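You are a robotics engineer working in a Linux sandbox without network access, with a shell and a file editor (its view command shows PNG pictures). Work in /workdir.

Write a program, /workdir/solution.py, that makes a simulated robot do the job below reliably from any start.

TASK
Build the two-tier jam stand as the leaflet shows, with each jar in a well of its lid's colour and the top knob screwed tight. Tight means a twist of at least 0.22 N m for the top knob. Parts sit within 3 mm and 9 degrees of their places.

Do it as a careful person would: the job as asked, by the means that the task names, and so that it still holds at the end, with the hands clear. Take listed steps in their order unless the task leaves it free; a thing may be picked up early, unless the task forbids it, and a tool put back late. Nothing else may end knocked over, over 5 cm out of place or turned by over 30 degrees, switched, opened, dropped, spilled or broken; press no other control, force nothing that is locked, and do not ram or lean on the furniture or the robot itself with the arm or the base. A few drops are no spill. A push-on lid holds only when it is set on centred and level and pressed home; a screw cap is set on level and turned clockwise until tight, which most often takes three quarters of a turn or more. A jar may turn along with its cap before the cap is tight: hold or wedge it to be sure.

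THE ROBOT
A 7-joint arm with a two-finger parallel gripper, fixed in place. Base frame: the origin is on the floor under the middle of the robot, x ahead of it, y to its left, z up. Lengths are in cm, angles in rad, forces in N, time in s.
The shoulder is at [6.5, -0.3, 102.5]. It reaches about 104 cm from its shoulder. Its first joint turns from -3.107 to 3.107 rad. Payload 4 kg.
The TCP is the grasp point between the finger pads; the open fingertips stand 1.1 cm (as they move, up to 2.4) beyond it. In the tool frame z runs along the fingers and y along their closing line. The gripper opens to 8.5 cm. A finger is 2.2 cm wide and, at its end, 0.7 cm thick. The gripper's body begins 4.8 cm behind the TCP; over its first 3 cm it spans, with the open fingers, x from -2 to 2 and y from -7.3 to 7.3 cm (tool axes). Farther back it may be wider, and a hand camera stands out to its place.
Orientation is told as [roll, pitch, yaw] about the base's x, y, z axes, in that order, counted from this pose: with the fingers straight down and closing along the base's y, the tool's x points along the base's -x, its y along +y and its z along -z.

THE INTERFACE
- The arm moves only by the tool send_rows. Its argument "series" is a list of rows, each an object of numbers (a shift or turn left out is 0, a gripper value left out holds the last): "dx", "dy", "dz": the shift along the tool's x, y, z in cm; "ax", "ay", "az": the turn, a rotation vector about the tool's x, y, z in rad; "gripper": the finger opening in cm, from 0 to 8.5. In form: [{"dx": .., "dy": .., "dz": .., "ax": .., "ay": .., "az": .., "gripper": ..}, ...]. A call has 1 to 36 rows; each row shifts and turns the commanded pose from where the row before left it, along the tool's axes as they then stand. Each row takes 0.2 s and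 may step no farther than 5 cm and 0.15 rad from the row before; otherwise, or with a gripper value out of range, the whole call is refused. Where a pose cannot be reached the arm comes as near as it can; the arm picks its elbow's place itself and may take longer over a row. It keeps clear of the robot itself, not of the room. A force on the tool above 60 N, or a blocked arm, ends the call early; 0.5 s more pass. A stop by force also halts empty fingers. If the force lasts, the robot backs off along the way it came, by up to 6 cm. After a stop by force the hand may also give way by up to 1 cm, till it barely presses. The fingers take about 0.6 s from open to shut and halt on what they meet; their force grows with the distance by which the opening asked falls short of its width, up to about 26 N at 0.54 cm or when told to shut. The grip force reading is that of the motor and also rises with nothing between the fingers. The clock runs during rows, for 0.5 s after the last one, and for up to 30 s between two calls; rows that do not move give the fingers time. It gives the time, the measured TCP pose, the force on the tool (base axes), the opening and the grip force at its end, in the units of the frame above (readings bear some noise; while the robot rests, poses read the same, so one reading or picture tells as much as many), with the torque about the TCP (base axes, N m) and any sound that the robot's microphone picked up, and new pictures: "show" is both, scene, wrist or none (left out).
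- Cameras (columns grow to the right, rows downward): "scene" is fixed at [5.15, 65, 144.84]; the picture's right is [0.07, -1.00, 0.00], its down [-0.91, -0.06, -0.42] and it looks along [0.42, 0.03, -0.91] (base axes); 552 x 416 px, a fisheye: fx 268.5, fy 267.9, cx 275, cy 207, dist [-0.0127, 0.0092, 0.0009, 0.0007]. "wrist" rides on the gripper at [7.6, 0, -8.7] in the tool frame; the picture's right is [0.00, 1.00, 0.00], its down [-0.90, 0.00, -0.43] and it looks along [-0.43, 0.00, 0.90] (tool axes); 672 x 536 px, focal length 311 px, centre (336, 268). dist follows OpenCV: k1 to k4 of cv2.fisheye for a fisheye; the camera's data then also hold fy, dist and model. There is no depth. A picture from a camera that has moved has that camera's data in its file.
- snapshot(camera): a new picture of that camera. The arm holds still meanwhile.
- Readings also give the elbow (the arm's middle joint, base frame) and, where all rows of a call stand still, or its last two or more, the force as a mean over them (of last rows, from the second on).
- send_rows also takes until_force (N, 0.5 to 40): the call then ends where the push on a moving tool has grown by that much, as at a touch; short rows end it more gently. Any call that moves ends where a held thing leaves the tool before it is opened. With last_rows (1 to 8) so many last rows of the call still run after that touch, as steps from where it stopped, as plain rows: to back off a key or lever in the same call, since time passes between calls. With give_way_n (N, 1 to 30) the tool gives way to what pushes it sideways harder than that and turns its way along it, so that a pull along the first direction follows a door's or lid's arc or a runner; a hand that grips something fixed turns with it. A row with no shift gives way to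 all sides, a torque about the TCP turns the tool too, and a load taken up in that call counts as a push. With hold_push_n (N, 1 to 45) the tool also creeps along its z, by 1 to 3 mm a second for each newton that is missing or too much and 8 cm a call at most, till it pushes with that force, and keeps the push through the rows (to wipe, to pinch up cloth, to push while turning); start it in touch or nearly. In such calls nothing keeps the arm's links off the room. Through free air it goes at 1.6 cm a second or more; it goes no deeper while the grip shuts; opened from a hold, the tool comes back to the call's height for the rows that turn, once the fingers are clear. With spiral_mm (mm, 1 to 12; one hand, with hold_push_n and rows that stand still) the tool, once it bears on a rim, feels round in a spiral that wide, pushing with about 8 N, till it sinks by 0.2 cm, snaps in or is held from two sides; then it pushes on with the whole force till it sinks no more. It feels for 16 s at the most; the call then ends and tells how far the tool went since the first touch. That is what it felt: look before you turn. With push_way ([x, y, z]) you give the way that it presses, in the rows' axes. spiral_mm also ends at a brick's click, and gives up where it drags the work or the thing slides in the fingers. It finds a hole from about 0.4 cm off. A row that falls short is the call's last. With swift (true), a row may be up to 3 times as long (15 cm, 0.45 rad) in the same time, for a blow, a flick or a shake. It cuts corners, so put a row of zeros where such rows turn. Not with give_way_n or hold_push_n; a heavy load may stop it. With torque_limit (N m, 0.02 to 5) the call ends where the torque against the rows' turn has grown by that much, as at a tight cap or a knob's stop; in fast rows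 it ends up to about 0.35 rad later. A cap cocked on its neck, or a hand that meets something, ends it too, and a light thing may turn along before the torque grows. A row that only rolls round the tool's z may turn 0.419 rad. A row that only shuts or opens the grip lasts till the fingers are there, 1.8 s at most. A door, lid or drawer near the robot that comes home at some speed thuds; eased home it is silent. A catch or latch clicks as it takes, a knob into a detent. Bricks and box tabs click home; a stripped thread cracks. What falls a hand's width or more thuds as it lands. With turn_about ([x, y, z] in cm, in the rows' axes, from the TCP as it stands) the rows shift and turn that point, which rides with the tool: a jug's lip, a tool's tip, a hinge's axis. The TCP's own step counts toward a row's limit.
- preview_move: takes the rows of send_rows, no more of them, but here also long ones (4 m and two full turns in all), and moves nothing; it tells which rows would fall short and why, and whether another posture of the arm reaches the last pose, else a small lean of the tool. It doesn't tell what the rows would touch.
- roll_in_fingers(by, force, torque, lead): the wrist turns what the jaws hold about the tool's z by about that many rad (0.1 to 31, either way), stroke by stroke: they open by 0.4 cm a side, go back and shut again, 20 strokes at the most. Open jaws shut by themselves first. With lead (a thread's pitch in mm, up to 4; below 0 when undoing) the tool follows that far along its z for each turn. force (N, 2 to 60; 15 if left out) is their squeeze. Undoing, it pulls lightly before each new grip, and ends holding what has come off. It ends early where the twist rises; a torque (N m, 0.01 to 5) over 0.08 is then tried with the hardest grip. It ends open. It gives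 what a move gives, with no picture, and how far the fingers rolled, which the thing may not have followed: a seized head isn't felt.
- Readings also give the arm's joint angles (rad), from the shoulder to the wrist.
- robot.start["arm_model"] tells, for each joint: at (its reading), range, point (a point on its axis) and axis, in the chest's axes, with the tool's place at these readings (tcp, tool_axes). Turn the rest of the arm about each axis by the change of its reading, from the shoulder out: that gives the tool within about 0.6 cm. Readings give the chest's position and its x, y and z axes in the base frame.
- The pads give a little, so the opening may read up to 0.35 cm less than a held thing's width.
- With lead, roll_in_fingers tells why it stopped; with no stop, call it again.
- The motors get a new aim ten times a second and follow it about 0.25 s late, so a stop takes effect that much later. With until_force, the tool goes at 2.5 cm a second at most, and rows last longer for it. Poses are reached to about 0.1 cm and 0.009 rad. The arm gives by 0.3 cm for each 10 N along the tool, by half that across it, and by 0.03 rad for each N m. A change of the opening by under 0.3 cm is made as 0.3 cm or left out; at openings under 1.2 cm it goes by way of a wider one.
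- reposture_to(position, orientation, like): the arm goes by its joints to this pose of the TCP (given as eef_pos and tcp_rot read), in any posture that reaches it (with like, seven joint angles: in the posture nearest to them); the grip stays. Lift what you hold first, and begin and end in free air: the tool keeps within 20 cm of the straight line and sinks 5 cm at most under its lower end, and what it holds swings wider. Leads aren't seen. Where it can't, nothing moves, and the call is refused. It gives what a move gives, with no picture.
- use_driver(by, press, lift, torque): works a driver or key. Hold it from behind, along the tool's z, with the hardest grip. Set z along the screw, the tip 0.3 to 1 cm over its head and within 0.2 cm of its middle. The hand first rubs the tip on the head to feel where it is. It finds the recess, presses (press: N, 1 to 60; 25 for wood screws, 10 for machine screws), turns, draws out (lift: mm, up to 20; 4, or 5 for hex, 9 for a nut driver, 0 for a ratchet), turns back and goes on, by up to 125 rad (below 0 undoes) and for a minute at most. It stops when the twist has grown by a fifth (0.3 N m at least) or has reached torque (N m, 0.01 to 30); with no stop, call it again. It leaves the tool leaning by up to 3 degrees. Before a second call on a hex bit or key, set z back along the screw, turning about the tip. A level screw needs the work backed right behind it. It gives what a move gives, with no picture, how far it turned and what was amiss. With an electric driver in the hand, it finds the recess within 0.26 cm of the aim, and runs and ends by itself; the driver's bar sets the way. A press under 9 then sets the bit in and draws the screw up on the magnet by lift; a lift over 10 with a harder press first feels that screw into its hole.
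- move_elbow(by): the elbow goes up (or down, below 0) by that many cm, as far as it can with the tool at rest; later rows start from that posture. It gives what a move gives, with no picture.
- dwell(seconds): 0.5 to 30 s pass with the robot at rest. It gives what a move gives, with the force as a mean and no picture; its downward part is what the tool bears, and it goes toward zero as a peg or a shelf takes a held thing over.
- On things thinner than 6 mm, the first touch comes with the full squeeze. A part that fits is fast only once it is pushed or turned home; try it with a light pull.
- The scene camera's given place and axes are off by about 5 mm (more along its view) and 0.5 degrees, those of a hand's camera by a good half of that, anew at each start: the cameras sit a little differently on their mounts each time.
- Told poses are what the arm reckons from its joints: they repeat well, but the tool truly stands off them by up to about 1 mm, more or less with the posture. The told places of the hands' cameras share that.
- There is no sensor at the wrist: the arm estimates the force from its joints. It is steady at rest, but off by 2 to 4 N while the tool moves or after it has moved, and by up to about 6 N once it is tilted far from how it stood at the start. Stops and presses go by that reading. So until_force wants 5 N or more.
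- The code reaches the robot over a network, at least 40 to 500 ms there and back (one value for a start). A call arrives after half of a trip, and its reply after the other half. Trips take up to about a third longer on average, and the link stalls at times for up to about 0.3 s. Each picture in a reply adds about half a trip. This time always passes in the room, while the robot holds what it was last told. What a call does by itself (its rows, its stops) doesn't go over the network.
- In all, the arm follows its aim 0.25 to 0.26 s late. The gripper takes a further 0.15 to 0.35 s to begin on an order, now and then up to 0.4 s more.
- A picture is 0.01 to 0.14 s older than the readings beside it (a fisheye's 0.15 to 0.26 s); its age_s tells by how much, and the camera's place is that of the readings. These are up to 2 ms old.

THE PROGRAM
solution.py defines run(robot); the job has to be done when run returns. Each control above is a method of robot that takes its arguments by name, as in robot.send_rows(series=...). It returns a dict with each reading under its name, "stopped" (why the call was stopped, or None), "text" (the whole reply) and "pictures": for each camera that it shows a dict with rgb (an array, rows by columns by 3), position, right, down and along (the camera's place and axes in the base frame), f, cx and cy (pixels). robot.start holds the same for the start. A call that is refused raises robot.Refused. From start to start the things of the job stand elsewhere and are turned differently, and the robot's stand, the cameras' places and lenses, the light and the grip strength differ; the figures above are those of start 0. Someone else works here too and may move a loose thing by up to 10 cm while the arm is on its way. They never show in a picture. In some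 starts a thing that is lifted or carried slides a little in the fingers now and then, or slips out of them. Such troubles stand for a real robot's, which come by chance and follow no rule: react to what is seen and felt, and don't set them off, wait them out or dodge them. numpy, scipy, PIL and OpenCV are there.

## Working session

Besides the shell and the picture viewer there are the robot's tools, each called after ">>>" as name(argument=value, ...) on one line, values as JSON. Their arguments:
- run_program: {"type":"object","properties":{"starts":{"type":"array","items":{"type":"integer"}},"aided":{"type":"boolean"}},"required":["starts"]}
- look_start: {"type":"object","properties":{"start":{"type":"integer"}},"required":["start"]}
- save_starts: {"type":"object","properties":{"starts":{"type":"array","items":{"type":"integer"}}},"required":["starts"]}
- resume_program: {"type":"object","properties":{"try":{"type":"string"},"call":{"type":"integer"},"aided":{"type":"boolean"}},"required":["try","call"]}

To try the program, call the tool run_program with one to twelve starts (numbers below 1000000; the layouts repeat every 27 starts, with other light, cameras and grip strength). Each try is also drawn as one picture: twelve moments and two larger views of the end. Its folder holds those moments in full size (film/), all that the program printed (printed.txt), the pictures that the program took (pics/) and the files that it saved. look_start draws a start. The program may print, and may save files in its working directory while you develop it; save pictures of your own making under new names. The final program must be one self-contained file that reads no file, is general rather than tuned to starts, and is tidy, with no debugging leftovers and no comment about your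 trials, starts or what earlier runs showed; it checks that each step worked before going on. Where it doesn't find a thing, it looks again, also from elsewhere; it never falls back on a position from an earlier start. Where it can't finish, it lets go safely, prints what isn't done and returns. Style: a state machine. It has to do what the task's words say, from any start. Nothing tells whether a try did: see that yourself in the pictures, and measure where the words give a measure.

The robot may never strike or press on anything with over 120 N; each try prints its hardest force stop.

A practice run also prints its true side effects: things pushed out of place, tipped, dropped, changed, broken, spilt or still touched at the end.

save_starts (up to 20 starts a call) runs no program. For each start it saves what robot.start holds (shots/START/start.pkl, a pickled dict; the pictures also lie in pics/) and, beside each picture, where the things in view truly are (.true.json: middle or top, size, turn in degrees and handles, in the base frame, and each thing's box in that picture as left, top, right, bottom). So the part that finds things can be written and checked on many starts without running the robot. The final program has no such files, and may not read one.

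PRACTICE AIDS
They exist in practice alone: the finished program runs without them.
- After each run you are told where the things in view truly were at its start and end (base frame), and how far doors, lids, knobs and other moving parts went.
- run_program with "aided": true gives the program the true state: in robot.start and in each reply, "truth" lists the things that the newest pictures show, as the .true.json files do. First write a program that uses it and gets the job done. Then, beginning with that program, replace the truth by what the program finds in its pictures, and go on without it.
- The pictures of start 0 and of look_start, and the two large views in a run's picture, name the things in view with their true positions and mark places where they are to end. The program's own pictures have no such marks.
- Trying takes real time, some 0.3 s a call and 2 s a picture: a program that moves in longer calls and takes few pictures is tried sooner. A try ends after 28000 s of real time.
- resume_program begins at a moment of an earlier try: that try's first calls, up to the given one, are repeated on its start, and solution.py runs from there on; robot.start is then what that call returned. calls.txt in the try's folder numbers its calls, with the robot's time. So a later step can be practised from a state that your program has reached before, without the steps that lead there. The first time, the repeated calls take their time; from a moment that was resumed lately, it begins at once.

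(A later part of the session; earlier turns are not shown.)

```bash
cd /workdir && cat src/d_world.py src/e_planner.py
```

```text
# ---------------------------------------------------------------- what is where

class Leaflet:
    """The leaflet as an obstacle: a board that leans back from its foot line."""
    TOP, LEAN = 101.5, 0.38

    def __init__(self, a, b):
        self.middle = at_height((a + b) / 2, TABLE)
        self.along = unit(at_height(b - a, 0))
        self.half = max(apart(a, b) / 2, 42 - apart(a, b) / 2) + 1
        front = np.cross(UP, self.along)
        self.front = front * np.sign(front @ (SHOULDER - self.middle))

    def distance(self, points):
        offset = points - self.middle
        ahead = offset @ (self.front * np.cos(self.LEAN) + UP * np.sin(self.LEAN))
        return separation(ahead, abs(offset @ self.along) - self.half, points[..., 2] - self.TOP)


def find_leaflet(views):
    """Finds the leaflet's foot line: the near side of a wide patch that is white and printed."""
    cell, steps = 0.5, np.arange(-120, 120, 0.5)
    points = combinations(SHOULDER[0] + steps, steps, [TABLE]).reshape(len(steps), -1, 3)
    votes, seen = np.zeros((2,) + points.shape[:2], np.float32)
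    for view in views:
        uv = view.project(points)
        colour, clear = sample(view.colour, uv), sample(view.clear, uv)
        votes += clear * ramp(colour.min(2), 1.18, 1.28)
        seen += clear
    white = (votes > 0.45 * np.maximum(seen, 1)) & (radius(points) > 50)
    white = cv2.morphologyEx(white.astype(np.uint8), cv2.MORPH_CLOSE, np.ones((3, 3), np.uint8))
    count, labels, stats, _ = cv2.connectedComponentsWithStats(white)
    if count < 2 or stats[1:, cv2.CC_STAT_AREA].max() * cell ** 2 < 100:
        return None
    patch = points[labels == 1 + np.argmax(stats[1:, cv2.CC_STAT_AREA])][:, :2].astype(np.float32)
    hull = cv2.approxPolyDP(cv2.convexHull(patch), 1.0, True)[:, 0]
    near = [(a, b) for a, b in zip(hull, np.roll(hull, 1, 0))
            if abs(wrap(bearing(a, b) - azimuth((a + b) / 2), np.pi)) > 0.9 and radius((a + b) / 2) < radius(patch.mean(0))]
    return Leaflet(*max(near, key=lambda ends: apart(*ends))) if near else None


def rate(view, thing, reach):
    """Fits a thing near its place in a picture and gives the evidence (0 to 1) that it is there."""
    return locate(view, thing, reach) * (0.5 + 0.5 * likeness(view, thing))


class World:
    """The loose parts, the stand as far as it is built, the held part, and the leaflet."""

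    def __init__(self):
        self.mount = Mount()
        self.guesses = []
        self.stand = []
        self.held = None
        self.leaflet = None
        self.area = None

    def blockers(self):
        return self.stand + ([self.held] if self.held else [])

    def wanted(self):
        """How many parts of each kind are still loose."""
        return Counter(COUNT) - Counter(thing.kind for thing in self.blockers())

    def loose(self, kind=None):
        """The loose parts, as far as they are known."""
        left, found = self.wanted(), []
        for thing in best_apart([t for t in self.guesses if left[t.kind] and t.score > 0.3]):
            left[thing.kind] -= 1
            if left[thing.kind] >= 0 and kind in (None, thing.kind):
                found.append(thing)
        return found

    def on_stand(self, kind):
        return next((thing for thing in self.stand if thing.kind == kind), None)

    def margin(self, points):
        """How far points lie inside the area in which the parts were laid out."""
        return np.array([cv2.pointPolygonTest(self.area, (float(p[0]), float(p[1])), True) for p in points])

    def add(self, found):
        for thing in found:
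            if all(t.kind != thing.kind or apart(t.middle, thing.middle) > 1.5 for t in self.guesses):
                self.guesses.append(thing)

    def sightings(self, views, reach):
        """Rates each guess by all of these pictures, and pairs it with those that show it."""
        pairs = []
        for thing in self.guesses:
            probes = {view: thing.copy() for view in views if view.coverage(thing) > 0.6}
            scores = {view: rate(view, probe, reach) for view, probe in probes.items()}
            seen = [view for view, score in scores.items() if score > 0.35]
            if scores:
                thing.score = (sum(scores.values()) + max(scores.values())) / (len(scores) + 1.3)
            if seen:
                thing.origin = np.median([probes[view].origin for view in seen], 0)
                pairs.append((thing, seen))
        return pairs

    def calibrate(self, views):
        """Fits the camera's mount and the places of the parts to pictures of an unchanged table."""
        for reach, reaches in ((1.3, (7, 5, 4, 3, 2)), (0.4, (3, 2, 1.5, 1.5))):
            pairs, sure = self.sightings(views, reach), self.loose()
            adjust([pair for pair in pairs if pair[0] in sure], mount=self.mount, reaches=reaches)
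            for view in views:
                view.update()
        self.guesses = [thing for thing in self.guesses if thing.score > 0.25]

    def map_table(self, views):
        self.leaflet = find_leaflet(views)
        rims = np.vstack([thing.origin + thing.radius * circle(12) for thing in self.loose()])
        self.area = cv2.convexHull(rims[:, :2].astype(np.float32))

    def see(self, view):
        """Brings the loose parts up to date with a picture."""
        for thing in self.guesses:
            if view.coverage(thing) > 0.7:
                probe, near = thing.copy(), ramp(view.scale(thing.middle), 3, 14)
                score = rate(view, probe, 0.9)
                thing.score += (0.15 + 0.55 * near) * (score - thing.score)
                if score > 0.4 and (near > 0.6 or apart(probe.origin, thing.origin) > 0.4):
                    thing.take_pose(probe)
        wanted = self.wanted()
        self.guesses = [thing for thing in self.guesses if thing.score > 0.2 and wanted[thing.kind]]
        found = detect(view, wanted)
        for thing in found:
            thing.score *= 0.75
        self.add(found)


# ---------------------------------------------------------------- the arm's kinematics

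def chain(q):
    """For rows of joint angles: the joints' axes and points, the TCP and the tool's axes."""
    frame, point = np.tile(np.eye(3), (len(q), 1, 1)), np.tile(SHOULDER, (len(q), 1))
    axes, points = [], []
    for angle, axis, sign, length in zip(q.T, (2, 1, 2, 1, 2, 1, 2), (1, 1, -1, 1, -1, 1, -1),
                                         (0, 0, UPPER_ARM, 0, FOREARM, 0, WRIST_TO_TCP)):
        axes.append(sign * frame[..., axis])
        points.append(point)
        frame = frame @ spin(axis, sign * angle)
        point = point + length * frame[..., 2]
    return np.stack(axes, 1), np.stack(points, 1), point, frame * [-1, -1, 1]


def wrist_of(poses):
    """Where the wrist is, counted from the shoulder."""
    return poses[..., :3] - WRIST_TO_TCP * axes_at(poses)[..., 2] - SHOULDER


def slack(poses):
    """How far the wrist is inside the range in which the arm works well."""
    wrist = wrist_of(poses)
    distance = np.linalg.norm(wrist, axis=-1)
    return np.minimum(np.minimum(72.4 - distance, (distance - 27) / 2), (apart(wrist, (0, 0)) - 14) / 2)


def posture(pose, swivel, flip):
    """Joint angles for a pose, with the elbow swung sideways by swivel and the wrist flipped or not."""
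    wrist = wrist_of(pose)
    distance, toward = np.linalg.norm(wrist), unit(wrist)
    above = unit(UP - toward * toward[2])
    bend = np.arccos(np.clip((UPPER_ARM ** 2 + distance ** 2 - FOREARM ** 2) / (2 * UPPER_ARM * distance), -1, 1))
    upper = np.cos(bend) * toward + np.sin(bend) * rot(swivel * toward) @ above
    facing = bearing((0, 0), wrist)
    q1 = facing + wrap(bearing((0, 0), upper) - facing, np.pi)
    q2 = np.arctan2(upper @ way(q1), upper[2])
    frame = spin(2, q1) @ spin(1, q2)
    fore = unit((wrist - UPPER_ARM * upper) @ frame)
    q3, q4 = -bearing((0, 0), fore), np.arccos(fore[2])
    rest = (frame @ spin(2, -q3) @ spin(1, q4)).T @ axes_at(pose)
    q5 = wrap(np.pi * flip - bearing((0, 0), rest[:, 2]))
    q6 = np.arccos(np.clip(rest[2, 2], -1, 1)) * (-1 if flip else 1)
    rest = (spin(2, -q5) @ spin(1, q6)).T @ rest
    return np.array([q1, q2, q3, q4, q5, q6, wrap(np.pi - bearing((0, 0), rest[:, 0]))])


def postures(pose):
    return np.array([posture(pose, swivel, flip) for swivel in (0, -0.35, 0.35, -0.7, 0.7) for flip in (0, 1)])


def span(a, b):
    """The length of a move, with turns counted at the hand's size."""
    change = np.asarray(b) - a
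    return np.maximum(np.linalg.norm(change[..., :3], axis=-1), 25 * abs(change[..., 3:]).sum(-1))


def spaced(route, step):
    """Poses along a route, at most a step apart."""
    legs = [np.linspace(a, b, int(span(a, b) / step) + 2)[1:] for a, b in zip(route, route[1:]) if span(a, b) > 1e-6]
    return np.vstack([route[:1]] + legs)


def perch(pose):
    """A pose above this one and above everything on the table, drawn in as far as the reach demands."""
    inward = np.append(-way(azimuth(pose)), [0, 0])
    options = raised(pose, max(HIGH - pose[2], 0)) + np.outer([0, *np.arange(1, 25), *-np.arange(1, 15)], inward)
    return options[np.argmax(slack(options) > 1.5)]


# ---------------------------------------------------------------- room to move

def cylinder_gaps(points, solids):
    """The distance from each point to the nearest of these upright cylinders."""
    points = points[..., None, :]
    z = points[..., 2]
    return separation(apart(points, solids) - solids[:, 2], np.maximum(solids[:, 3] - z, z - solids[:, 4])).min(-1)


class Space:
    """Obstacles, and the room that they leave to the hand, its load and the arm."""

    def __init__(self, things, leaflet):
        self.leaflet = leaflet
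        self.solids = np.vstack([[*SHOULDER[:2], 6.0, TABLE, 108.0], [*MAST, 4.0, TABLE, 170.0], solids_of(things)])
        beads = []
        for x, y, r, bottom, top in self.solids:
            if top - bottom > 5 * r:
                beads += [(x, y, z, r) for z in np.arange(top - 0.5 * r, bottom, -r)]
            else:
                rim = np.vstack([r * circle(int(7 * r) + 4), 0 * UP]) + (x, y, 0)
                beads += [(px, py, z, 0) for z in np.arange(top, bottom, -2.0) for px, py, _ in rim]
        self.beads = np.array(beads)

    def point_room(self, points, solids):
        room = cylinder_gaps(points, solids)
        return np.minimum(room, self.leaflet.distance(points)) if self.leaflet else room

    def hand_room(self, poses, opening):
        """The hand's distance from the obstacles at each pose, up to 3 cm."""
        shape, poses = poses.shape[:-1], poses.reshape(-1, 5)
        axes, boxes = axes_at(poses), hand_boxes(opening)
        corners = np.vstack([combinations(*ranges) for ranges in boxes])
        corners = poses[:, None, :3] + np.vstack([corners, corners * [1, -1, 1]]) @ axes.transpose(0, 2, 1)
        near = (apart(poses[:, None], self.solids) - self.solids[:, 2]).min(0) < 18
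        near[0] = True
        room = np.minimum(self.point_room(corners, self.solids[near]).min(1), 3.0)
        local = (self.beads[:, :3] - poses[:, None, :3]) @ axes
        local[..., 1] = abs(local[..., 1])
        reach = 3 + self.beads[:, 3:]
        inside = (local > boxes[..., 0].min(0) - reach) & (local < boxes[..., 1].max(0) + reach)
        pose, bead = np.nonzero(inside.all(-1))
        gaps = abs(local[pose, bead][:, None] - boxes.mean(2)) - np.diff(boxes)[..., 0] / 2
        np.minimum.at(room, pose, separation(*gaps.T).min(0) - self.beads[bead, 3])
        return room.reshape(shape)

    def load_room(self, poses, load, shape):
        """The distance from the obstacles of a load (in the tool frame) whose solids lie so about its middle."""
        middle = poses[..., :3] + axes_at(poses) @ load.middle
        room, z = np.full(middle.shape[:-1], 3.0), middle[..., 2:]
        sideways = apart(middle[..., None, :], self.solids) - self.solids[:, 2]
        for r, bottom, top in shape:
            upright = np.maximum(self.solids[:, 3] - z - top, z + bottom - self.solids[:, 4])
            room = np.minimum(room, separation(sideways - r, upright).min(-1))
            if self.leaflet:
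                room = np.minimum(room, self.leaflet.distance(middle + bottom * UP - r * self.leaflet.front))
        return room

    def strain(self, q, path):
        """For each start posture, how hard the arm finds it to follow a path: 0 is easy, above 5 too hard."""
        worst, links = np.zeros(len(q)), []
        for pose, turn in zip(path, axes_at(path)):
            axes, points, tcp, tool = chain(q)
            jacobian = np.concatenate([np.cross(axes, tcp[:, None] - points) / 100, axes], 2)
            error = np.hstack([(pose[:3] - tcp) / 100, np.cross(tool, turn, axisa=1, axisb=0).sum(1) / 2])
            normal = jacobian.transpose(0, 2, 1) @ jacobian + 1e-5 * np.eye(6)
            step = (jacobian @ np.linalg.solve(normal, error[..., None]))[..., 0]
            q = q + step
            worst = np.maximum(worst, 6 * ramp(abs(step).max(1), 0.07, 0.3) * bool(links))
            worst = np.maximum(worst, 6 * ramp((JOINT_LIMITS - abs(q)).min(1), 0.3, 0.02))
            links.append(np.linspace(points[:, 3], points[:, 5], 6, axis=1))
            links.append(np.linspace(points[:, 3], points[:, 1], 6, axis=1))
        links = np.concatenate(links, 1)
        room = self.point_room(links, self.solids[1:]).min(1) - 4.6
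        return np.maximum(worst, 6 * np.maximum(ramp(room, 3.5, 1.0), ramp(links[..., 2].min(1), 88, 82)))

    def routes(self, start, end, opening, load=None, area=None):
        """Free routes from one pose to another: with a load the lowest first, else the highest."""
        around = [end[:3] + distance * circle(10) for distance in (7, 14, 22)]
        vias = np.vstack([np.linspace(start[:3], end[:3], 5)] + around)
        first = np.append(start[2] + np.array([0, 1.5, 3, 4.5, 6, 8, 10, 13, 17, 22, 26]), end[2])
        second = np.append(end[2] + np.array([0, 1.5, 3, 4.5, 7, 11, 16, 22]), start[2])
        first, second = (np.unique(z[(z >= own) & (z <= max(HIGH, own))])
                         for z, own in ((first, start[2]), (second, end[2])))
        which, before, after = combinations(range(len(vias)), first, second).T
        via = vias[which.astype(int)]
        share = (apart(start, via) + 0.01) / (apart(start, via) + apart(via, end) + 0.02)
        via = np.hstack([via, start[3:] + np.outer(share, end[3:] - start[3:])])
        routes = np.stack([np.tile(start, (len(via), 1))] * 2 + [via] * 2 + [np.tile(end, (len(via), 1))] * 2, 1)
        routes[:, 1:3, 2], routes[:, 3:5, 2] = before[:, None], after[:, None]
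        lengths, heights = span(routes[:, :-1], routes[:, 1:]), (routes[:, :-1, 2] + routes[:, 1:, 2]) / 2
        cost = (lengths * (1 + (0.25 * (heights - TABLE) if load else 0.05 * abs(HIGH - heights)))).sum(1)
        if load and area:
            cost += 25 * np.maximum(4 - area(vias), 0)[which.astype(int)] * (which >= 5)
        routes = routes[np.argsort(cost)]
        routes = routes[slack(routes).min(1) > min(0, *slack(np.array([start, end]))) - 0.01]

        def passes(path, room):
            ends = np.maximum(room(np.array([start, end])), 0) * 0.8 - 0.05
            need = np.minimum(ends[0] + 0.2 * span(path, start), ends[1] + 0.2 * span(path, end))
            return (room(path) >= np.minimum(need, 1.3)).all(-1)

        if load:
            carried = load.out_of(start[:3], axes_at(start))
            shape = carried.solids()[:, 2:] - carried.middle[2] * np.array([0, 1, 1])
            if abs(end[4] - start[4]) > 0.3:
                shape = np.hypot(load.radius, load.height / 2) * np.array([[1, -1, 1]])
        tried = 0
        for batch in np.array_split(routes, len(routes) // 100 + 1):
            if load and len(batch):
                paths = np.linspace(batch[:, :-1], batch[:, 1:], 14, axis=2).reshape(len(batch), -1, 5)
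                batch = batch[passes(paths, lambda poses: self.load_room(poses, load, shape))]
            for route in batch:
                path = spaced(route, 2.0)
                if load and not passes(path, lambda poses: self.load_room(poses, load, shape)):
                    continue
                if slack(path).min() > -0.3 and passes(path, lambda poses: self.hand_room(poses, opening)):
                    yield route
                tried += 1
                if tried > 150:
                    return

    def stance_cost(self, poses, opening, rise):
        """How awkward it is to come straight down on each of these poses; infinite where it cannot be done."""
        columns = raised(poses[:, None], np.linspace(0, rise, int(rise / 2.5) + 2))
        reach, cost = slack(columns).min(1), np.full(len(poses), np.inf)
        within = reach > 0
        if within.any():
            room = self.hand_room(columns[within], opening).min(1)
            cost[within] = np.where(room > 0.2, 4 * ramp(room, 1.4, 0.2) ** 2, np.inf)
        return cost + 2 * ramp(reach, 4, 0) ** 2 + 0.4 * wrap(poses[:, 3] - azimuth(poses)) ** 2


# ---------------------------------------------------------------- planning a transfer

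# For each kind: its width between the pads, and the height on it of the fingers' lowest corner.
GRIP = {RED: (4.15, 1.4), ORANGE: (4.15, 1.4), PURPLE: (4.15, 1.4), FOOT: (1.0, 14.8),
        LARGE: (2.5, 1.1), SMALL: (2.5, 1.5), BLACK: (2.45, 0.35), BRASS: (2.45, 2.6), GREEN: (2.45, 1.5),
        WASHER: (3.2, 0.15), KNOB: (3.2, 1.3)}
TILTS = (-0.15, 0.0, 0.15, 0.3, 0.45, 0.6, 0.75, 0.93, 1.05)
TAKING_PLAY, LEAVING_PLAY = 1.6, 0.9  # by how much the fingers are wider than the part

Plan = namedtuple("Plan", "grip joints")


class Job:
    """Putting a part at a place on a part of the stand, or on the table if there is no base."""

    def __init__(self, thing, place, base=None):
        self.thing, self.place, self.base = thing, place, base
        self.kind = thing.kind
        self.width = GRIP[self.kind][0]
        self.on_post = base is not None and base.kind == FOOT

    def goal(self):
        goal = Thing(self.kind, self.place)
        return goal.out_of(self.base.origin, self.base.axes) if self.base else goal

    def rise(self):
        """From how far above its goal the part is lowered."""
        return TABLE + SIZE[FOOT][1] + 0.8 - seat(self.kind) if self.on_post else 1.7

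    def retreat(self):
        """How far the hand goes straight up after letting go."""
        return max(self.rise(), SIZE[self.kind][1] - GRIP[self.kind][1] + 1.5)


def headings_for(thing, square):
    """Headings for the hand at a thing; a square one is held by its flats."""
    if square:
        turns = wrap(thing.yaw - azimuth(thing.origin) + np.arange(4) * np.pi / 2)
        return azimuth(thing.origin) + turns[abs(turns) < 2.2]
    return azimuth(thing.origin) + np.linspace(-2.1, 2.1, 17)


def grips(thing, headings, tilts):
    """The hand's poses for holding an upright thing at each of these headings and tilts."""
    heading, tilt = combinations(headings, tilts).T
    width, low = GRIP[thing.kind]
    side = np.where(tilt < 0, 1, -1) * PAD
    corner = thing.origin + low * UP + way(heading) * (side * (1 - abs(tilt) / 0.8))[:, None]
    axes = attitude(heading, tilt)
    return np.column_stack([corner - axes[..., 0] * side[:, None] - axes[..., 2] * fingertip(width), heading, tilt])


def hover_height(thing):
    """From how far above its grip a thing is looked at and then approached."""
    return max(7.0, thing.height + 2.0) - GRIP[thing.kind][1]


def placings(load, goal, headings):
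    """The hand's poses that bring a load (in the tool frame) upright to a goal, at these headings."""
    tilt = np.full_like(headings, np.arctan2(load.axes[0, 2], -load.axes[2, 2]))
    return np.column_stack([goal.origin - attitude(headings, tilt) @ load.origin, headings, tilt])


class Planner:
    """Chooses grips, places and routes for the world as it is now known."""

    def __init__(self, world, without=None):
        self.world = world
        self.space = Space([t for t in world.stand + world.loose() if t is not without], world.leaflet)

    def route(self, start, end, opening, load=None):
        return next(self.space.routes(start, end, opening, load, self.world.margin), None)

    def grip_options(self, thing, tilts=TILTS):
        """The possible grips on a thing, with their costs."""
        poses = grips(thing, headings_for(thing, thing.kind in TIERS + (FOOT,)), tilts)
        cost = self.space.stance_cost(poses, GRIP[thing.kind][0] + TAKING_PLAY, hover_height(thing))
        cost += (poses[:, 4] - 0.3) ** 2
        return poses[cost < np.inf], cost[cost < np.inf]

    def place_options(self, job, load):
        """The possible poses for setting a load down, with their costs."""
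        goal = job.goal()
        poses = placings(load, goal, headings_for(goal, job.on_post and job.kind in TIERS))
        cost = self.space.stance_cost(poses, job.width + LEAVING_PLAY, job.retreat())
        return poses[cost < np.inf], cost[cost < np.inf]

    def carry_path(self, job, load, start, place):
        """The route from start to above a place and the path of the whole delivery, or None."""
        route = self.route(start, raised(place, job.rise()), job.width, load)
        return None if route is None else (route, spaced(np.vstack([route, place]), 1.5))

    def transfer(self, job):
        """The best grip for a job and the posture in which to begin it, or None."""
        tilts = (0.0,) if job.kind == KNOB and job.on_post else TILTS
        poses, costs = self.grip_options(job.thing, tilts)
        options = []
        for tilt in np.unique(poses[:, 4]):
            same = poses[:, 4] == tilt
            load = job.thing.into(poses[same][0, :3], axes_at(poses[same][0]))
            for place, place_cost in zip(*self.place_options(job, load)):
                turns = (poses[same, 3] - azimuth(poses[same])) - (place[3] - azimuth(place))
                options += [(cost + place_cost + 0.3 * turn ** 2, grip, place, load)
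                            for grip, cost, turn in zip(poses[same], costs[same], turns)]
        best, plan = np.inf, None
        for cost, grip, place, load in sorted(options, key=lambda option: option[0])[:30]:
            if cost + 0.7 > best:
                break
            hover = raised(grip, hover_height(job.thing))
            approach = self.route(perch(grip), hover, OPEN)
            delivery = self.carry_path(job, load, raised(grip, 1.0), place)
            if approach is not None and delivery:
                joints = postures(approach[0])
                strain = self.space.strain(joints, np.vstack([spaced(np.vstack([approach, grip]), 1.5), delivery[1]]))
                total = cost + np.where(strain < 5, strain, np.inf) + 0.15 * abs(joints[:, [2, 4]]).sum(1)
                if total.min() < best:
                    best, plan = total.min(), Plan(grip, joints[np.argmin(total)])
        return plan

    def delivery(self, job, load, start, joints):
        """The best route for a held load from where it is to above its goal, or None."""
        poses, costs = self.place_options(job, load)
        costs = costs + 0.3 * (poses[:, 3] - azimuth(poses) - start[3] + azimuth(start)) ** 2
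        best, chosen = np.inf, None
        for i in np.argsort(costs)[:12]:
            if costs[i] + 0.5 > best:
                break
            found = self.carry_path(job, load, start, poses[i])
            total = costs[i] + 2 * self.space.strain(joints[None], found[1])[0] if found else np.inf
            if total < best:
                best, chosen = total, found[0]
        return chosen
```

```bash
cd /workdir && cat dev/lib.py dev/data.py dev/t_plan.py dev/t_world.py dev/base.py && cat solution.py && ls runs
```

```text
import pickle,json,glob,time,sys
for f in sorted(glob.glob('/workdir/src/[a-z]_*.py')): exec(compile(open(f).read(),f,'exec'))
def truth(s): return json.load(open(f'/workdir/shots/{s%27}/pics/000_scene.true.json'))['things']
TN={'jam stand foot':FOOT,'large tier':LARGE,'small tier':SMALL,'strawberry jam jar':RED,'marmalade jar':ORANGE,'grape jelly jar':PURPLE,'short black sleeve':BLACK,'long brass sleeve':BRASS,'green sleeve':GREEN,'thick washer':WASHER,'top knob':KNOB}
def draw(v,things,k=1,gam=.75,label=True):
    im=cv2.resize(((v.rgb/255)**gam*255).astype(np.uint8)[:,:,::-1],None,fx=k,fy=k,interpolation=cv2.INTER_CUBIC)
    for t in things:
        _,uv,n,w,_=v.trace(t)
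        for (x,y),ok,ww in zip(uv,sample(v.clear,uv),w): 
            if abs(x)<2000 and abs(y)<2000 and ww>0 and ok>.99: cv2.circle(im,(int(round((x+.5)*k-.5)),int(round((y+.5)*k-.5))),0 if k<2 else 1,(0,255,0),-1)
        if label:
            x,y=v.project(t.middle)*k
            if abs(x)<5000 and abs(y)<5000: cv2.putText(im,f'{t.kind[:3]}{t.score:.2f}',(int(x)+12,int(y)),0,.4,(255,255,0),1)
    return im
def learn_cast(V,m): m.learn_cast(V)
SURV=[(int(f.split('start')[1].split('/')[0]),f) for f in sorted(glob.glob('/workdir/runs/009*/shots.pkl')+glob.glob('/workdir/runs/013*/shots.pkl'))]
exec(open('/workdir/dev/lib.py').read()); exec(open('/workdir/dev/known.py').read())
def known(s):
    st=pickle.load(open(f'/workdir/shots/{s}/start.pkl','rb')); e=st['eef_pos']; k=min(KNOWN,key=lambda k:abs(k-e[0]*10-e[1]))
    return KNOWN[k] if abs(k-e[0]*10-e[1])<2 else None
NK=dict(washer=WASHER,knob=KNOB,black=BLACK,green=GREEN,brass=BRASS)
def true_things(s):
    T=[Thing(TN[t['name']],[*t['centre'][:2],74],spin(2,np.radians(t['yaw']))) for t in truth(s)]
    K=known(s) or {}
    T+=[Thing(NK[n],[*xy,74]) for n,xy in K.items() if n!='black' or not any(t.kind==BLACK for t in T)]
    return T
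def closeups(s):
    m=Mount(); V=[View(x,m) for x in pickle.load(open(f'/workdir/runs/010_start{s}/shots.pkl','rb'))]; learn_cast(V,m)
    T=true_things(s)
    if s==7:
        V=V[4:]; f=[t for t in T if t.kind==FOOT][0]; f.origin[:2]=50,55.8; f.axes=spin(2,np.radians(-115))
    if s==0: T=[t for t in T if t.kind!=KNOB]
    return m,V,T
exec(open('/workdir/dev/data.py').read())
q=np.array([[.3,.4,.2,1.5,.3,.8,.1]]); 
for pose in ([50,20,90,.6,.5],[30,10,106,0.2,.3],[40,-20,80,1,.93]):
    pose=np.array(pose,float); Q=postures(pose); _,_,p,R=chain(Q); assert abs(p-pose[:3]).max()<1e-6 and abs(R-axes_at(pose)).max()<1e-6
def stand(r,az,yaw,upto):
    w=World(); w.area=cv2.convexHull(np.array([[0,-100],[150,-100],[150,150],[0,150]],np.float32))
    f=Thing(FOOT,at_height(SHOULDER+r*way(az),74),spin(2,az+yaw)); w.stand=[f]
    for k in STACK[:STACK.index(upto)]:
        t=Thing(k,at_height(f.origin,seat(k)),f.axes); w.stand.append(t)
        if k in TIERS: w.stand+=[Thing(j,t.point(m+PLATE*UP)) for m,j in wells(k)]
    return w
for r in (42,46,54,62,66,69,72):
  for yaw in (0,.4,.78):
    s=f'r{r} yaw{yaw}: '
    for k in STACK:
        w=stand(r,.8,yaw,k); f=w.stand[0]; job=Job(Thing(k,[60,0,74]),(seat(k)-74)*UP,f); P=Planner(w); best=[]
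        for t in ((0,) if k==KNOB else TILTS):
            g=grips(job.thing,[0.],[t])[0]; po,c=P.place_options(job,job.thing.into(g[:3],axes_at(g)))
            if len(c): best.append((round(float(c.min()),1),t))
        s+=f'{k[:3]}{min(best) if best else None} '
    for tier,nxt in ((LARGE,BRASS),(SMALL,GREEN)):
        worst=[]
        for m,j in wells(tier):
            w=stand(r,.8,yaw,nxt); T=w.on_stand(tier); w.stand=[x for x in w.stand if not(x.kind==j and apart(x.origin,T.point(m))<1)]
            job=Job(Thing(j,[60,0,74]),m+PLATE*UP,T); P=Planner(w); best=[]
            for t in TILTS:
                g=grips(job.thing,[0.],[t])[0]; po,c=P.place_options(job,job.thing.into(g[:3],axes_at(g)))
                if len(c): best.append((round(float(c.min()),1),t))
            worst.append(min(best) if best else (99,0))
        s+=f'wells{max(worst)} '
    print(s)
exec(open('/workdir/dev/lib.py').read())
def mosaic(w,V,s):
    x,y=np.meshgrid(np.arange(-25,115,.33),np.arange(110,-50,-.33)); P=np.dstack([x,y,0*x+74])
    acc=np.zeros(P.shape); best=np.zeros(x.shape)
    for v in V:
        uv=v.project(P); ww=sample(v.clear,uv)/(1+np.linalg.norm(P-v.eye,axis=2)); c=sample(v.colour,uv)
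        acc[ww>best]=c[ww>best]; best=np.maximum(best,ww)
    im=(np.clip(acc/1.6,0,1)**.8*255).astype(np.uint8)[:,:,::-1].copy()
    px=lambda p:(int((p[0]+25)/.33),int((110-p[1])/.33))
    for t in w.loose():
        cv2.circle(im,px(t.origin),int(t.radius/.33)+2,(0,255,0),1)
        if t.kind not in JARS: cv2.putText(im,t.kind[:3],px(t.origin+[2,0,0]),0,.45,(255,0,0),1)
    if w.leaflet: l=w.leaflet; cv2.line(im,px(l.middle-l.along*l.half),px(l.middle+l.along*l.half),(0,0,255),1)
    cv2.putText(im,str(s),(10,30),0,1,(0,255,255),2); return im
out=[]; WS={}
for s,f in SURV:
    w=World(); V=[View(x,w.mount) for x in pickle.load(open(f,'rb'))]; w.mount.learn_cast(V); t0=time.time()
    for v in V: w.add(detect(v,SIZE))
    w.calibrate(V); w.map_table(V); L=w.loose(); err=[]
    for t in truth(s):
        c=[apart(x.origin,t['centre']) for x in L if x.kind==TN[t['name']]]; err.append(min(c) if c else 99)
    print(s,round(time.time()-t0),'missing',dict(w.wanted()-Counter(t.kind for t in L)),'err',np.round(np.sort(err)[-3:],2),'low',[(t.kind[:3],round(float(t.score),2)) for t in L if t.score<.55],'rest',[(t.kind[:3],round(float(t.score),2)) for t in w.guesses if t not in L and t.score>.4])
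    out.append(mosaic(w,V,s)); WS[s]=w
cv2.imwrite('pics/a.png',np.vstack([np.hstack(out[i:i+4]) for i in (0,4,8)]))
import numpy as np, cv2, pickle
from scipy.spatial.transform import Rotation as Rot
R0=np.diag([-1.,1,-1])
def rot_of(rpy): return Rot.from_euler('xyz',rpy).as_matrix()@R0
def rays(p,uv):
    uv=np.atleast_2d(np.array(uv,float))
    x=(uv[:,0]-p['cx'])/p['f']; y=(uv[:,1]-p['cy'])/p.get('fy',p['f'])
    if p.get('model')=='fisheye':
        td=np.hypot(x,y); t=td.copy(); k=p['dist']
        for _ in range(8): t=td/(1+k[0]*t**2+k[1]*t**4+k[2]*t**6+k[3]*t**8)
        s=np.sin(t)/np.maximum(td,1e-9); d=np.stack([x*s,y*s,np.cos(t)],1)
    else: d=np.stack([x,y,np.ones_like(x)],1)
    return d@np.array([p['right'],p['down'],p['along']])
def onz(p,uv,z):
    d=rays(p,uv); o=np.array(p['position']); return o+d*((z-o[2])/d[:,2])[:,None]
class Arm:
    def __init__(s,robot):
        s.r=robot; s.last=robot.start; s.p=np.array(robot.start['eef_pos'],float); s.R=rot_of(robot.start['tcp_rot'])
    def sync(s):
        s.p=np.array(s.last['eef_pos'],float); s.R=rot_of(s.last['tcp_rot'])
    def go(s,p,R=None,grip=None,step=4.5,show=None,**kw):
        s.sync()
        p=np.array(p,float); R=s.R if R is None else R
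        rv=Rot.from_matrix(s.R.T@R).as_rotvec()
        n=int(max(1,np.ceil(np.linalg.norm(p-s.p)/step),np.ceil(np.linalg.norm(rv)/0.14)))
        rows=[];Rc=s.R.copy()
        for i in range(n):
            d=Rc.T@(p-s.p)/n; a=rv/n
            row=dict(dx=d[0],dy=d[1],dz=d[2],ax=a[0],ay=a[1],az=a[2])
            row={k:float(v) for k,v in row.items()}
            if grip is not None: row['gripper']=grip
            rows.append(row); Rc=Rc@Rot.from_rotvec(a).as_matrix()
        while rows:
            k=dict(kw)
            if show and len(rows)<=36: k['show']=show
            s.last=s.r.send_rows(series=rows[:36],**k); rows=rows[36:]
            if s.last['stopped']: print('STOP',s.last['stopped']); break
        return s.last
CAMP=np.array([7.6,0,-8.7]); 
def look_pose(target,dist,yaw,tilt):
    """camera looks at the target; tilt = angle of the view from straight down toward yaw"""
    pitch=-(tilt-np.arcsin(0.4294))
    R=rot_of([0,pitch,yaw]); al=R@np.array([-0.4294,0,0.9032])
    return np.array(target)-al*dist-R@CAMP,R
def ht(h,t):
    z=np.array([np.sin(t)*np.cos(h),np.sin(t)*np.sin(h),-np.cos(t)]); x=np.array([np.cos(t)*np.cos(h),np.cos(t)*np.sin(h),np.sin(t)])
    return np.stack([x,np.cross(z,x),z],1)
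def brief(r,tag=''):
    print(tag,r['eef_pos'],r['tcp_rot'],'q',r['joint angles'],'el',r['elbow'],'F',r['contact_force'],'M',r['moment'],'g',r['grip_width'],r['stopped'],[l for l in r['text'].split('\n') if 'reach' in l or 'sound' in l])
SH=np.array([6.,0,102.47]); LU,LF,LT=42.1,31.43,30.95
def Rz(a): return Rot.from_euler('z',a).as_matrix()
def Ry(a): return Rot.from_euler('y',a).as_matrix()
def wrap(a): return (a+np.pi)%(2*np.pi)-np.pi
def ik(p,R,sw=0.,flip=False):
    W=np.array(p)-LT*R[:,2]-SH; d=np.linalg.norm(W)
    if d>LU+LF or d<LU-LF: return None
    u=W/d; up=np.array([0,0,1.])-u*u[2]; up/=np.linalg.norm(up); side=np.cross(up,u)
    ca=(LU**2+d*d-LF**2)/(2*LU*d); E=LU*(ca*u+np.sqrt(1-ca*ca)*(np.cos(sw)*up+np.sin(sw)*side))
    q1=np.arctan2(E[1],E[0]); q2=np.arccos(E[2]/LU); A=Rz(q1)@Ry(q2)
    f=A.T@(W-E)/LF; q4=np.arccos(f[2]); q3=-np.arctan2(f[1],f[0]); A=A@Rz(-q3)@Ry(q4)
    M=A.T@R; q6=np.arccos(M[2,2]); q5=-np.arctan2(M[1,2],M[0,2])
    if flip: q6=-q6; q5=wrap(q5+np.pi)
    N=(Rz(-q5)@Ry(q6)).T@M; q7=wrap(np.pi-np.arctan2(N[1,0],N[0,0]))
    return np.array([q1,q2,q3,q4,q5,q6,q7])
def rpy_of(R): return [float(v) for v in Rot.from_matrix(R@R0).as_euler('xyz')]
def brief(r,tag=''):
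    print(tag,np.round(r['eef_pos'],1),'q',np.round(r['joint angles'],2),r['stopped'] or '',[l[-60:] for l in r['text'].split('\n') if 'reach' in l] or '')
def repost(a,p,R,sw=0,flip=False):
    a.last=a.r.reposture_to(position=[float(v) for v in p],orientation=rpy_of(R),like=[float(v) for v in ik(p,R,sw,flip)]); return a.last
def proj(p,X):
    c=(np.atleast_2d(X)-np.array(p['position']))@np.array([p['right'],p['down'],p['along']]).T
    if p.get('model')=='fisheye':
        r=np.hypot(c[:,0],c[:,1]); t=np.arctan2(r,c[:,2]); k=p['dist']
        s=t*(1+k[0]*t**2+k[1]*t**4+k[2]*t**6+k[3]*t**8)/np.maximum(r,1e-9)
    else: s=1/c[:,2]
    return np.stack([p['cx']+p['f']*c[:,0]*s,p['cy']+p.get('fy',p['f'])*c[:,1]*s],1)
CAMR=np.array([[0,1.,0],[-0.9032,0,-0.4294],[-0.4294,0,0.9032]])
def view(target,dist,h,t,up=0.):
    """tool pose whose camera has the target at dist, `up` rad above the picture's middle"""
    R=ht(h,t); d=R@(np.cos(up)*CAMR[2]-np.sin(up)*CAMR[1])
    return np.array(target)-d*dist-R@CAMP,R
def azim(p): return np.arctan2(p[1],p[0]-6)
def snap(a,p,R,joint=True,**k):
    if joint: repost(a,p,R,**k)
    else: a.go(p,R)
    a.last=a.r.send_rows(series=[{}],show='wrist'); return a.last
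import numpy as np, cv2, pickle
from scipy.spatial.transform import Rotation as Rot
R0=np.diag([-1.,1,-1])
def rot_of(rpy): return Rot.from_euler('xyz',rpy).as_matrix()@R0
def rays(p,uv):
    uv=np.atleast_2d(np.array(uv,float))
    x=(uv[:,0]-p['cx'])/p['f']; y=(uv[:,1]-p['cy'])/p.get('fy',p['f'])
    if p.get('model')=='fisheye':
        td=np.hypot(x,y); t=td.copy(); k=p['dist']
        for _ in range(8): t=td/(1+k[0]*t**2+k[1]*t**4+k[2]*t**6+k[3]*t**8)
        s=np.sin(t)/np.maximum(td,1e-9); d=np.stack([x*s,y*s,np.cos(t)],1)
    else: d=np.stack([x,y,np.ones_like(x)],1)
    return d@np.array([p['right'],p['down'],p['along']])
def onz(p,uv,z):
    d=rays(p,uv); o=np.array(p['position']); return o+d*((z-o[2])/d[:,2])[:,None]
class Arm:
    def __init__(s,robot):
        s.r=robot; s.last=robot.start; s.p=np.array(robot.start['eef_pos'],float); s.R=rot_of(robot.start['tcp_rot'])
    def sync(s):
        s.p=np.array(s.last['eef_pos'],float); s.R=rot_of(s.last['tcp_rot'])
    def go(s,p,R=None,grip=None,step=4.5,show=None,**kw):
        s.sync()
        p=np.array(p,float); R=s.R if R is None else R
        rv=Rot.from_matrix(s.R.T@R).as_rotvec()
        n=int(max(1,np.ceil(np.linalg.norm(p-s.p)/step),np.ceil(np.linalg.norm(rv)/0.14)))
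        rows=[];Rc=s.R.copy()
        for i in range(n):
            d=Rc.T@(p-s.p)/n; a=rv/n
            row=dict(dx=d[0],dy=d[1],dz=d[2],ax=a[0],ay=a[1],az=a[2])
            row={k:float(v) for k,v in row.items()}
            if grip is not None: row['gripper']=grip
            rows.append(row); Rc=Rc@Rot.from_rotvec(a).as_matrix()
        while rows:
            k=dict(kw)
            if show and len(rows)<=36: k['show']=show
            s.last=s.r.send_rows(series=rows[:36],**k); rows=rows[36:]
            if s.last['stopped']: print('STOP',s.last['stopped']); break
        return s.last
CAMP=np.array([7.6,0,-8.7]); 
def look_pose(target,dist,yaw,tilt):
    """camera looks at the target; tilt = angle of the view from straight down toward yaw"""
    pitch=-(tilt-np.arcsin(0.4294))
    R=rot_of([0,pitch,yaw]); al=R@np.array([-0.4294,0,0.9032])
    return np.array(target)-al*dist-R@CAMP,R
def ht(h,t):
    z=np.array([np.sin(t)*np.cos(h),np.sin(t)*np.sin(h),-np.cos(t)]); x=np.array([np.cos(t)*np.cos(h),np.cos(t)*np.sin(h),np.sin(t)])
    return np.stack([x,np.cross(z,x),z],1)
def brief(r,tag=''):
    print(tag,r['eef_pos'],r['tcp_rot'],'q',r['joint angles'],'el',r['elbow'],'F',r['contact_force'],'M',r['moment'],'g',r['grip_width'],r['stopped'],[l for l in r['text'].split('\n') if 'reach' in l or 'sound' in l])
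SH=np.array([6.,0,102.47]); LU,LF,LT=42.1,31.43,30.95
def Rz(a): return Rot.from_euler('z',a).as_matrix()
def Ry(a): return Rot.from_euler('y',a).as_matrix()
def wrap(a): return (a+np.pi)%(2*np.pi)-np.pi
def ik(p,R,sw=0.,flip=False):
    W=np.array(p)-LT*R[:,2]-SH; d=np.linalg.norm(W)
    if d>LU+LF or d<LU-LF: return None
    u=W/d; up=np.array([0,0,1.])-u*u[2]; up/=np.linalg.norm(up); side=np.cross(up,u)
    ca=(LU**2+d*d-LF**2)/(2*LU*d); E=LU*(ca*u+np.sqrt(1-ca*ca)*(np.cos(sw)*up+np.sin(sw)*side))
    q1=np.arctan2(E[1],E[0]); q2=np.arccos(E[2]/LU); A=Rz(q1)@Ry(q2)
    f=A.T@(W-E)/LF; q4=np.arccos(f[2]); q3=-np.arctan2(f[1],f[0]); A=A@Rz(-q3)@Ry(q4)
    M=A.T@R; q6=np.arccos(M[2,2]); q5=-np.arctan2(M[1,2],M[0,2])
    if flip: q6=-q6; q5=wrap(q5+np.pi)
    N=(Rz(-q5)@Ry(q6)).T@M; q7=wrap(np.pi-np.arctan2(N[1,0],N[0,0]))
    return np.array([q1,q2,q3,q4,q5,q6,q7])
def rpy_of(R): return [float(v) for v in Rot.from_matrix(R@R0).as_euler('xyz')]
def brief(r,tag=''):
    print(tag,np.round(r['eef_pos'],1),'q',np.round(r['joint angles'],2),r['stopped'] or '',[l[-60:] for l in r['text'].split('\n') if 'reach' in l] or '')
def repost(a,p,R,sw=0,flip=False):
    a.last=a.r.reposture_to(position=[float(v) for v in p],orientation=rpy_of(R),like=[float(v) for v in ik(p,R,sw,flip)]); return a.last
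def proj(p,X):
    c=(np.atleast_2d(X)-np.array(p['position']))@np.array([p['right'],p['down'],p['along']]).T
    if p.get('model')=='fisheye':
        r=np.hypot(c[:,0],c[:,1]); t=np.arctan2(r,c[:,2]); k=p['dist']
        s=t*(1+k[0]*t**2+k[1]*t**4+k[2]*t**6+k[3]*t**8)/np.maximum(r,1e-9)
    else: s=1/c[:,2]
    return np.stack([p['cx']+p['f']*c[:,0]*s,p['cy']+p.get('fy',p['f'])*c[:,1]*s],1)
CAMR=np.array([[0,1.,0],[-0.9032,0,-0.4294],[-0.4294,0,0.9032]])
def view(target,dist,h,t,up=0.):
    """tool pose whose camera has the target at dist, `up` rad above the picture's middle"""
    R=ht(h,t); d=R@(np.cos(up)*CAMR[2]-np.sin(up)*CAMR[1])
    return np.array(target)-d*dist-R@CAMP,R
def azim(p): return np.arctan2(p[1],p[0]-6)
def snap(a,p,R,joint=True,**k):
    if joint: repost(a,p,R,**k)
    else: a.go(p,R)
    a.last=a.r.send_rows(series=[{}],show='wrist'); return a.last
def run(robot):
    a=Arm(robot); shots=[]
    T=robot.start['truth']; T=T['things'] if isinstance(T,dict) else T
    p=a.p.copy(); p[2]=111; a.go(p)
    az=[azim(t['centre']) for t in T]; a0=np.mean(az)
    for k in range(-3,4):
        h=a0+.4*k; P=(np.array([6+44*np.cos(h),44*np.sin(h),108]),ht(h,.6))
        a.last=robot.reposture_to(position=[float(v) for v in P[0]],orientation=rpy_of(P[1]),like=[float(h),-.1,0,2,0,.6,0])
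        a.last=robot.send_rows(series=[{}],show='wrist'); a.last.pop('truth'); shots.append(a.last)
    pickle.dump(shots,open('shots.pkl','wb'))
003_start4
004_start0
005_start1
006_start1
007_start1
008_start0
009_start10
009_start13
009_start15
009_start19
009_start2
009_start7
010_start0
010_start15
010_start7
011_start3
011_start5
012_start0
013_start1
013_start11
013_start12
013_start16
013_start20
013_start21
013_start25
013_start4
```

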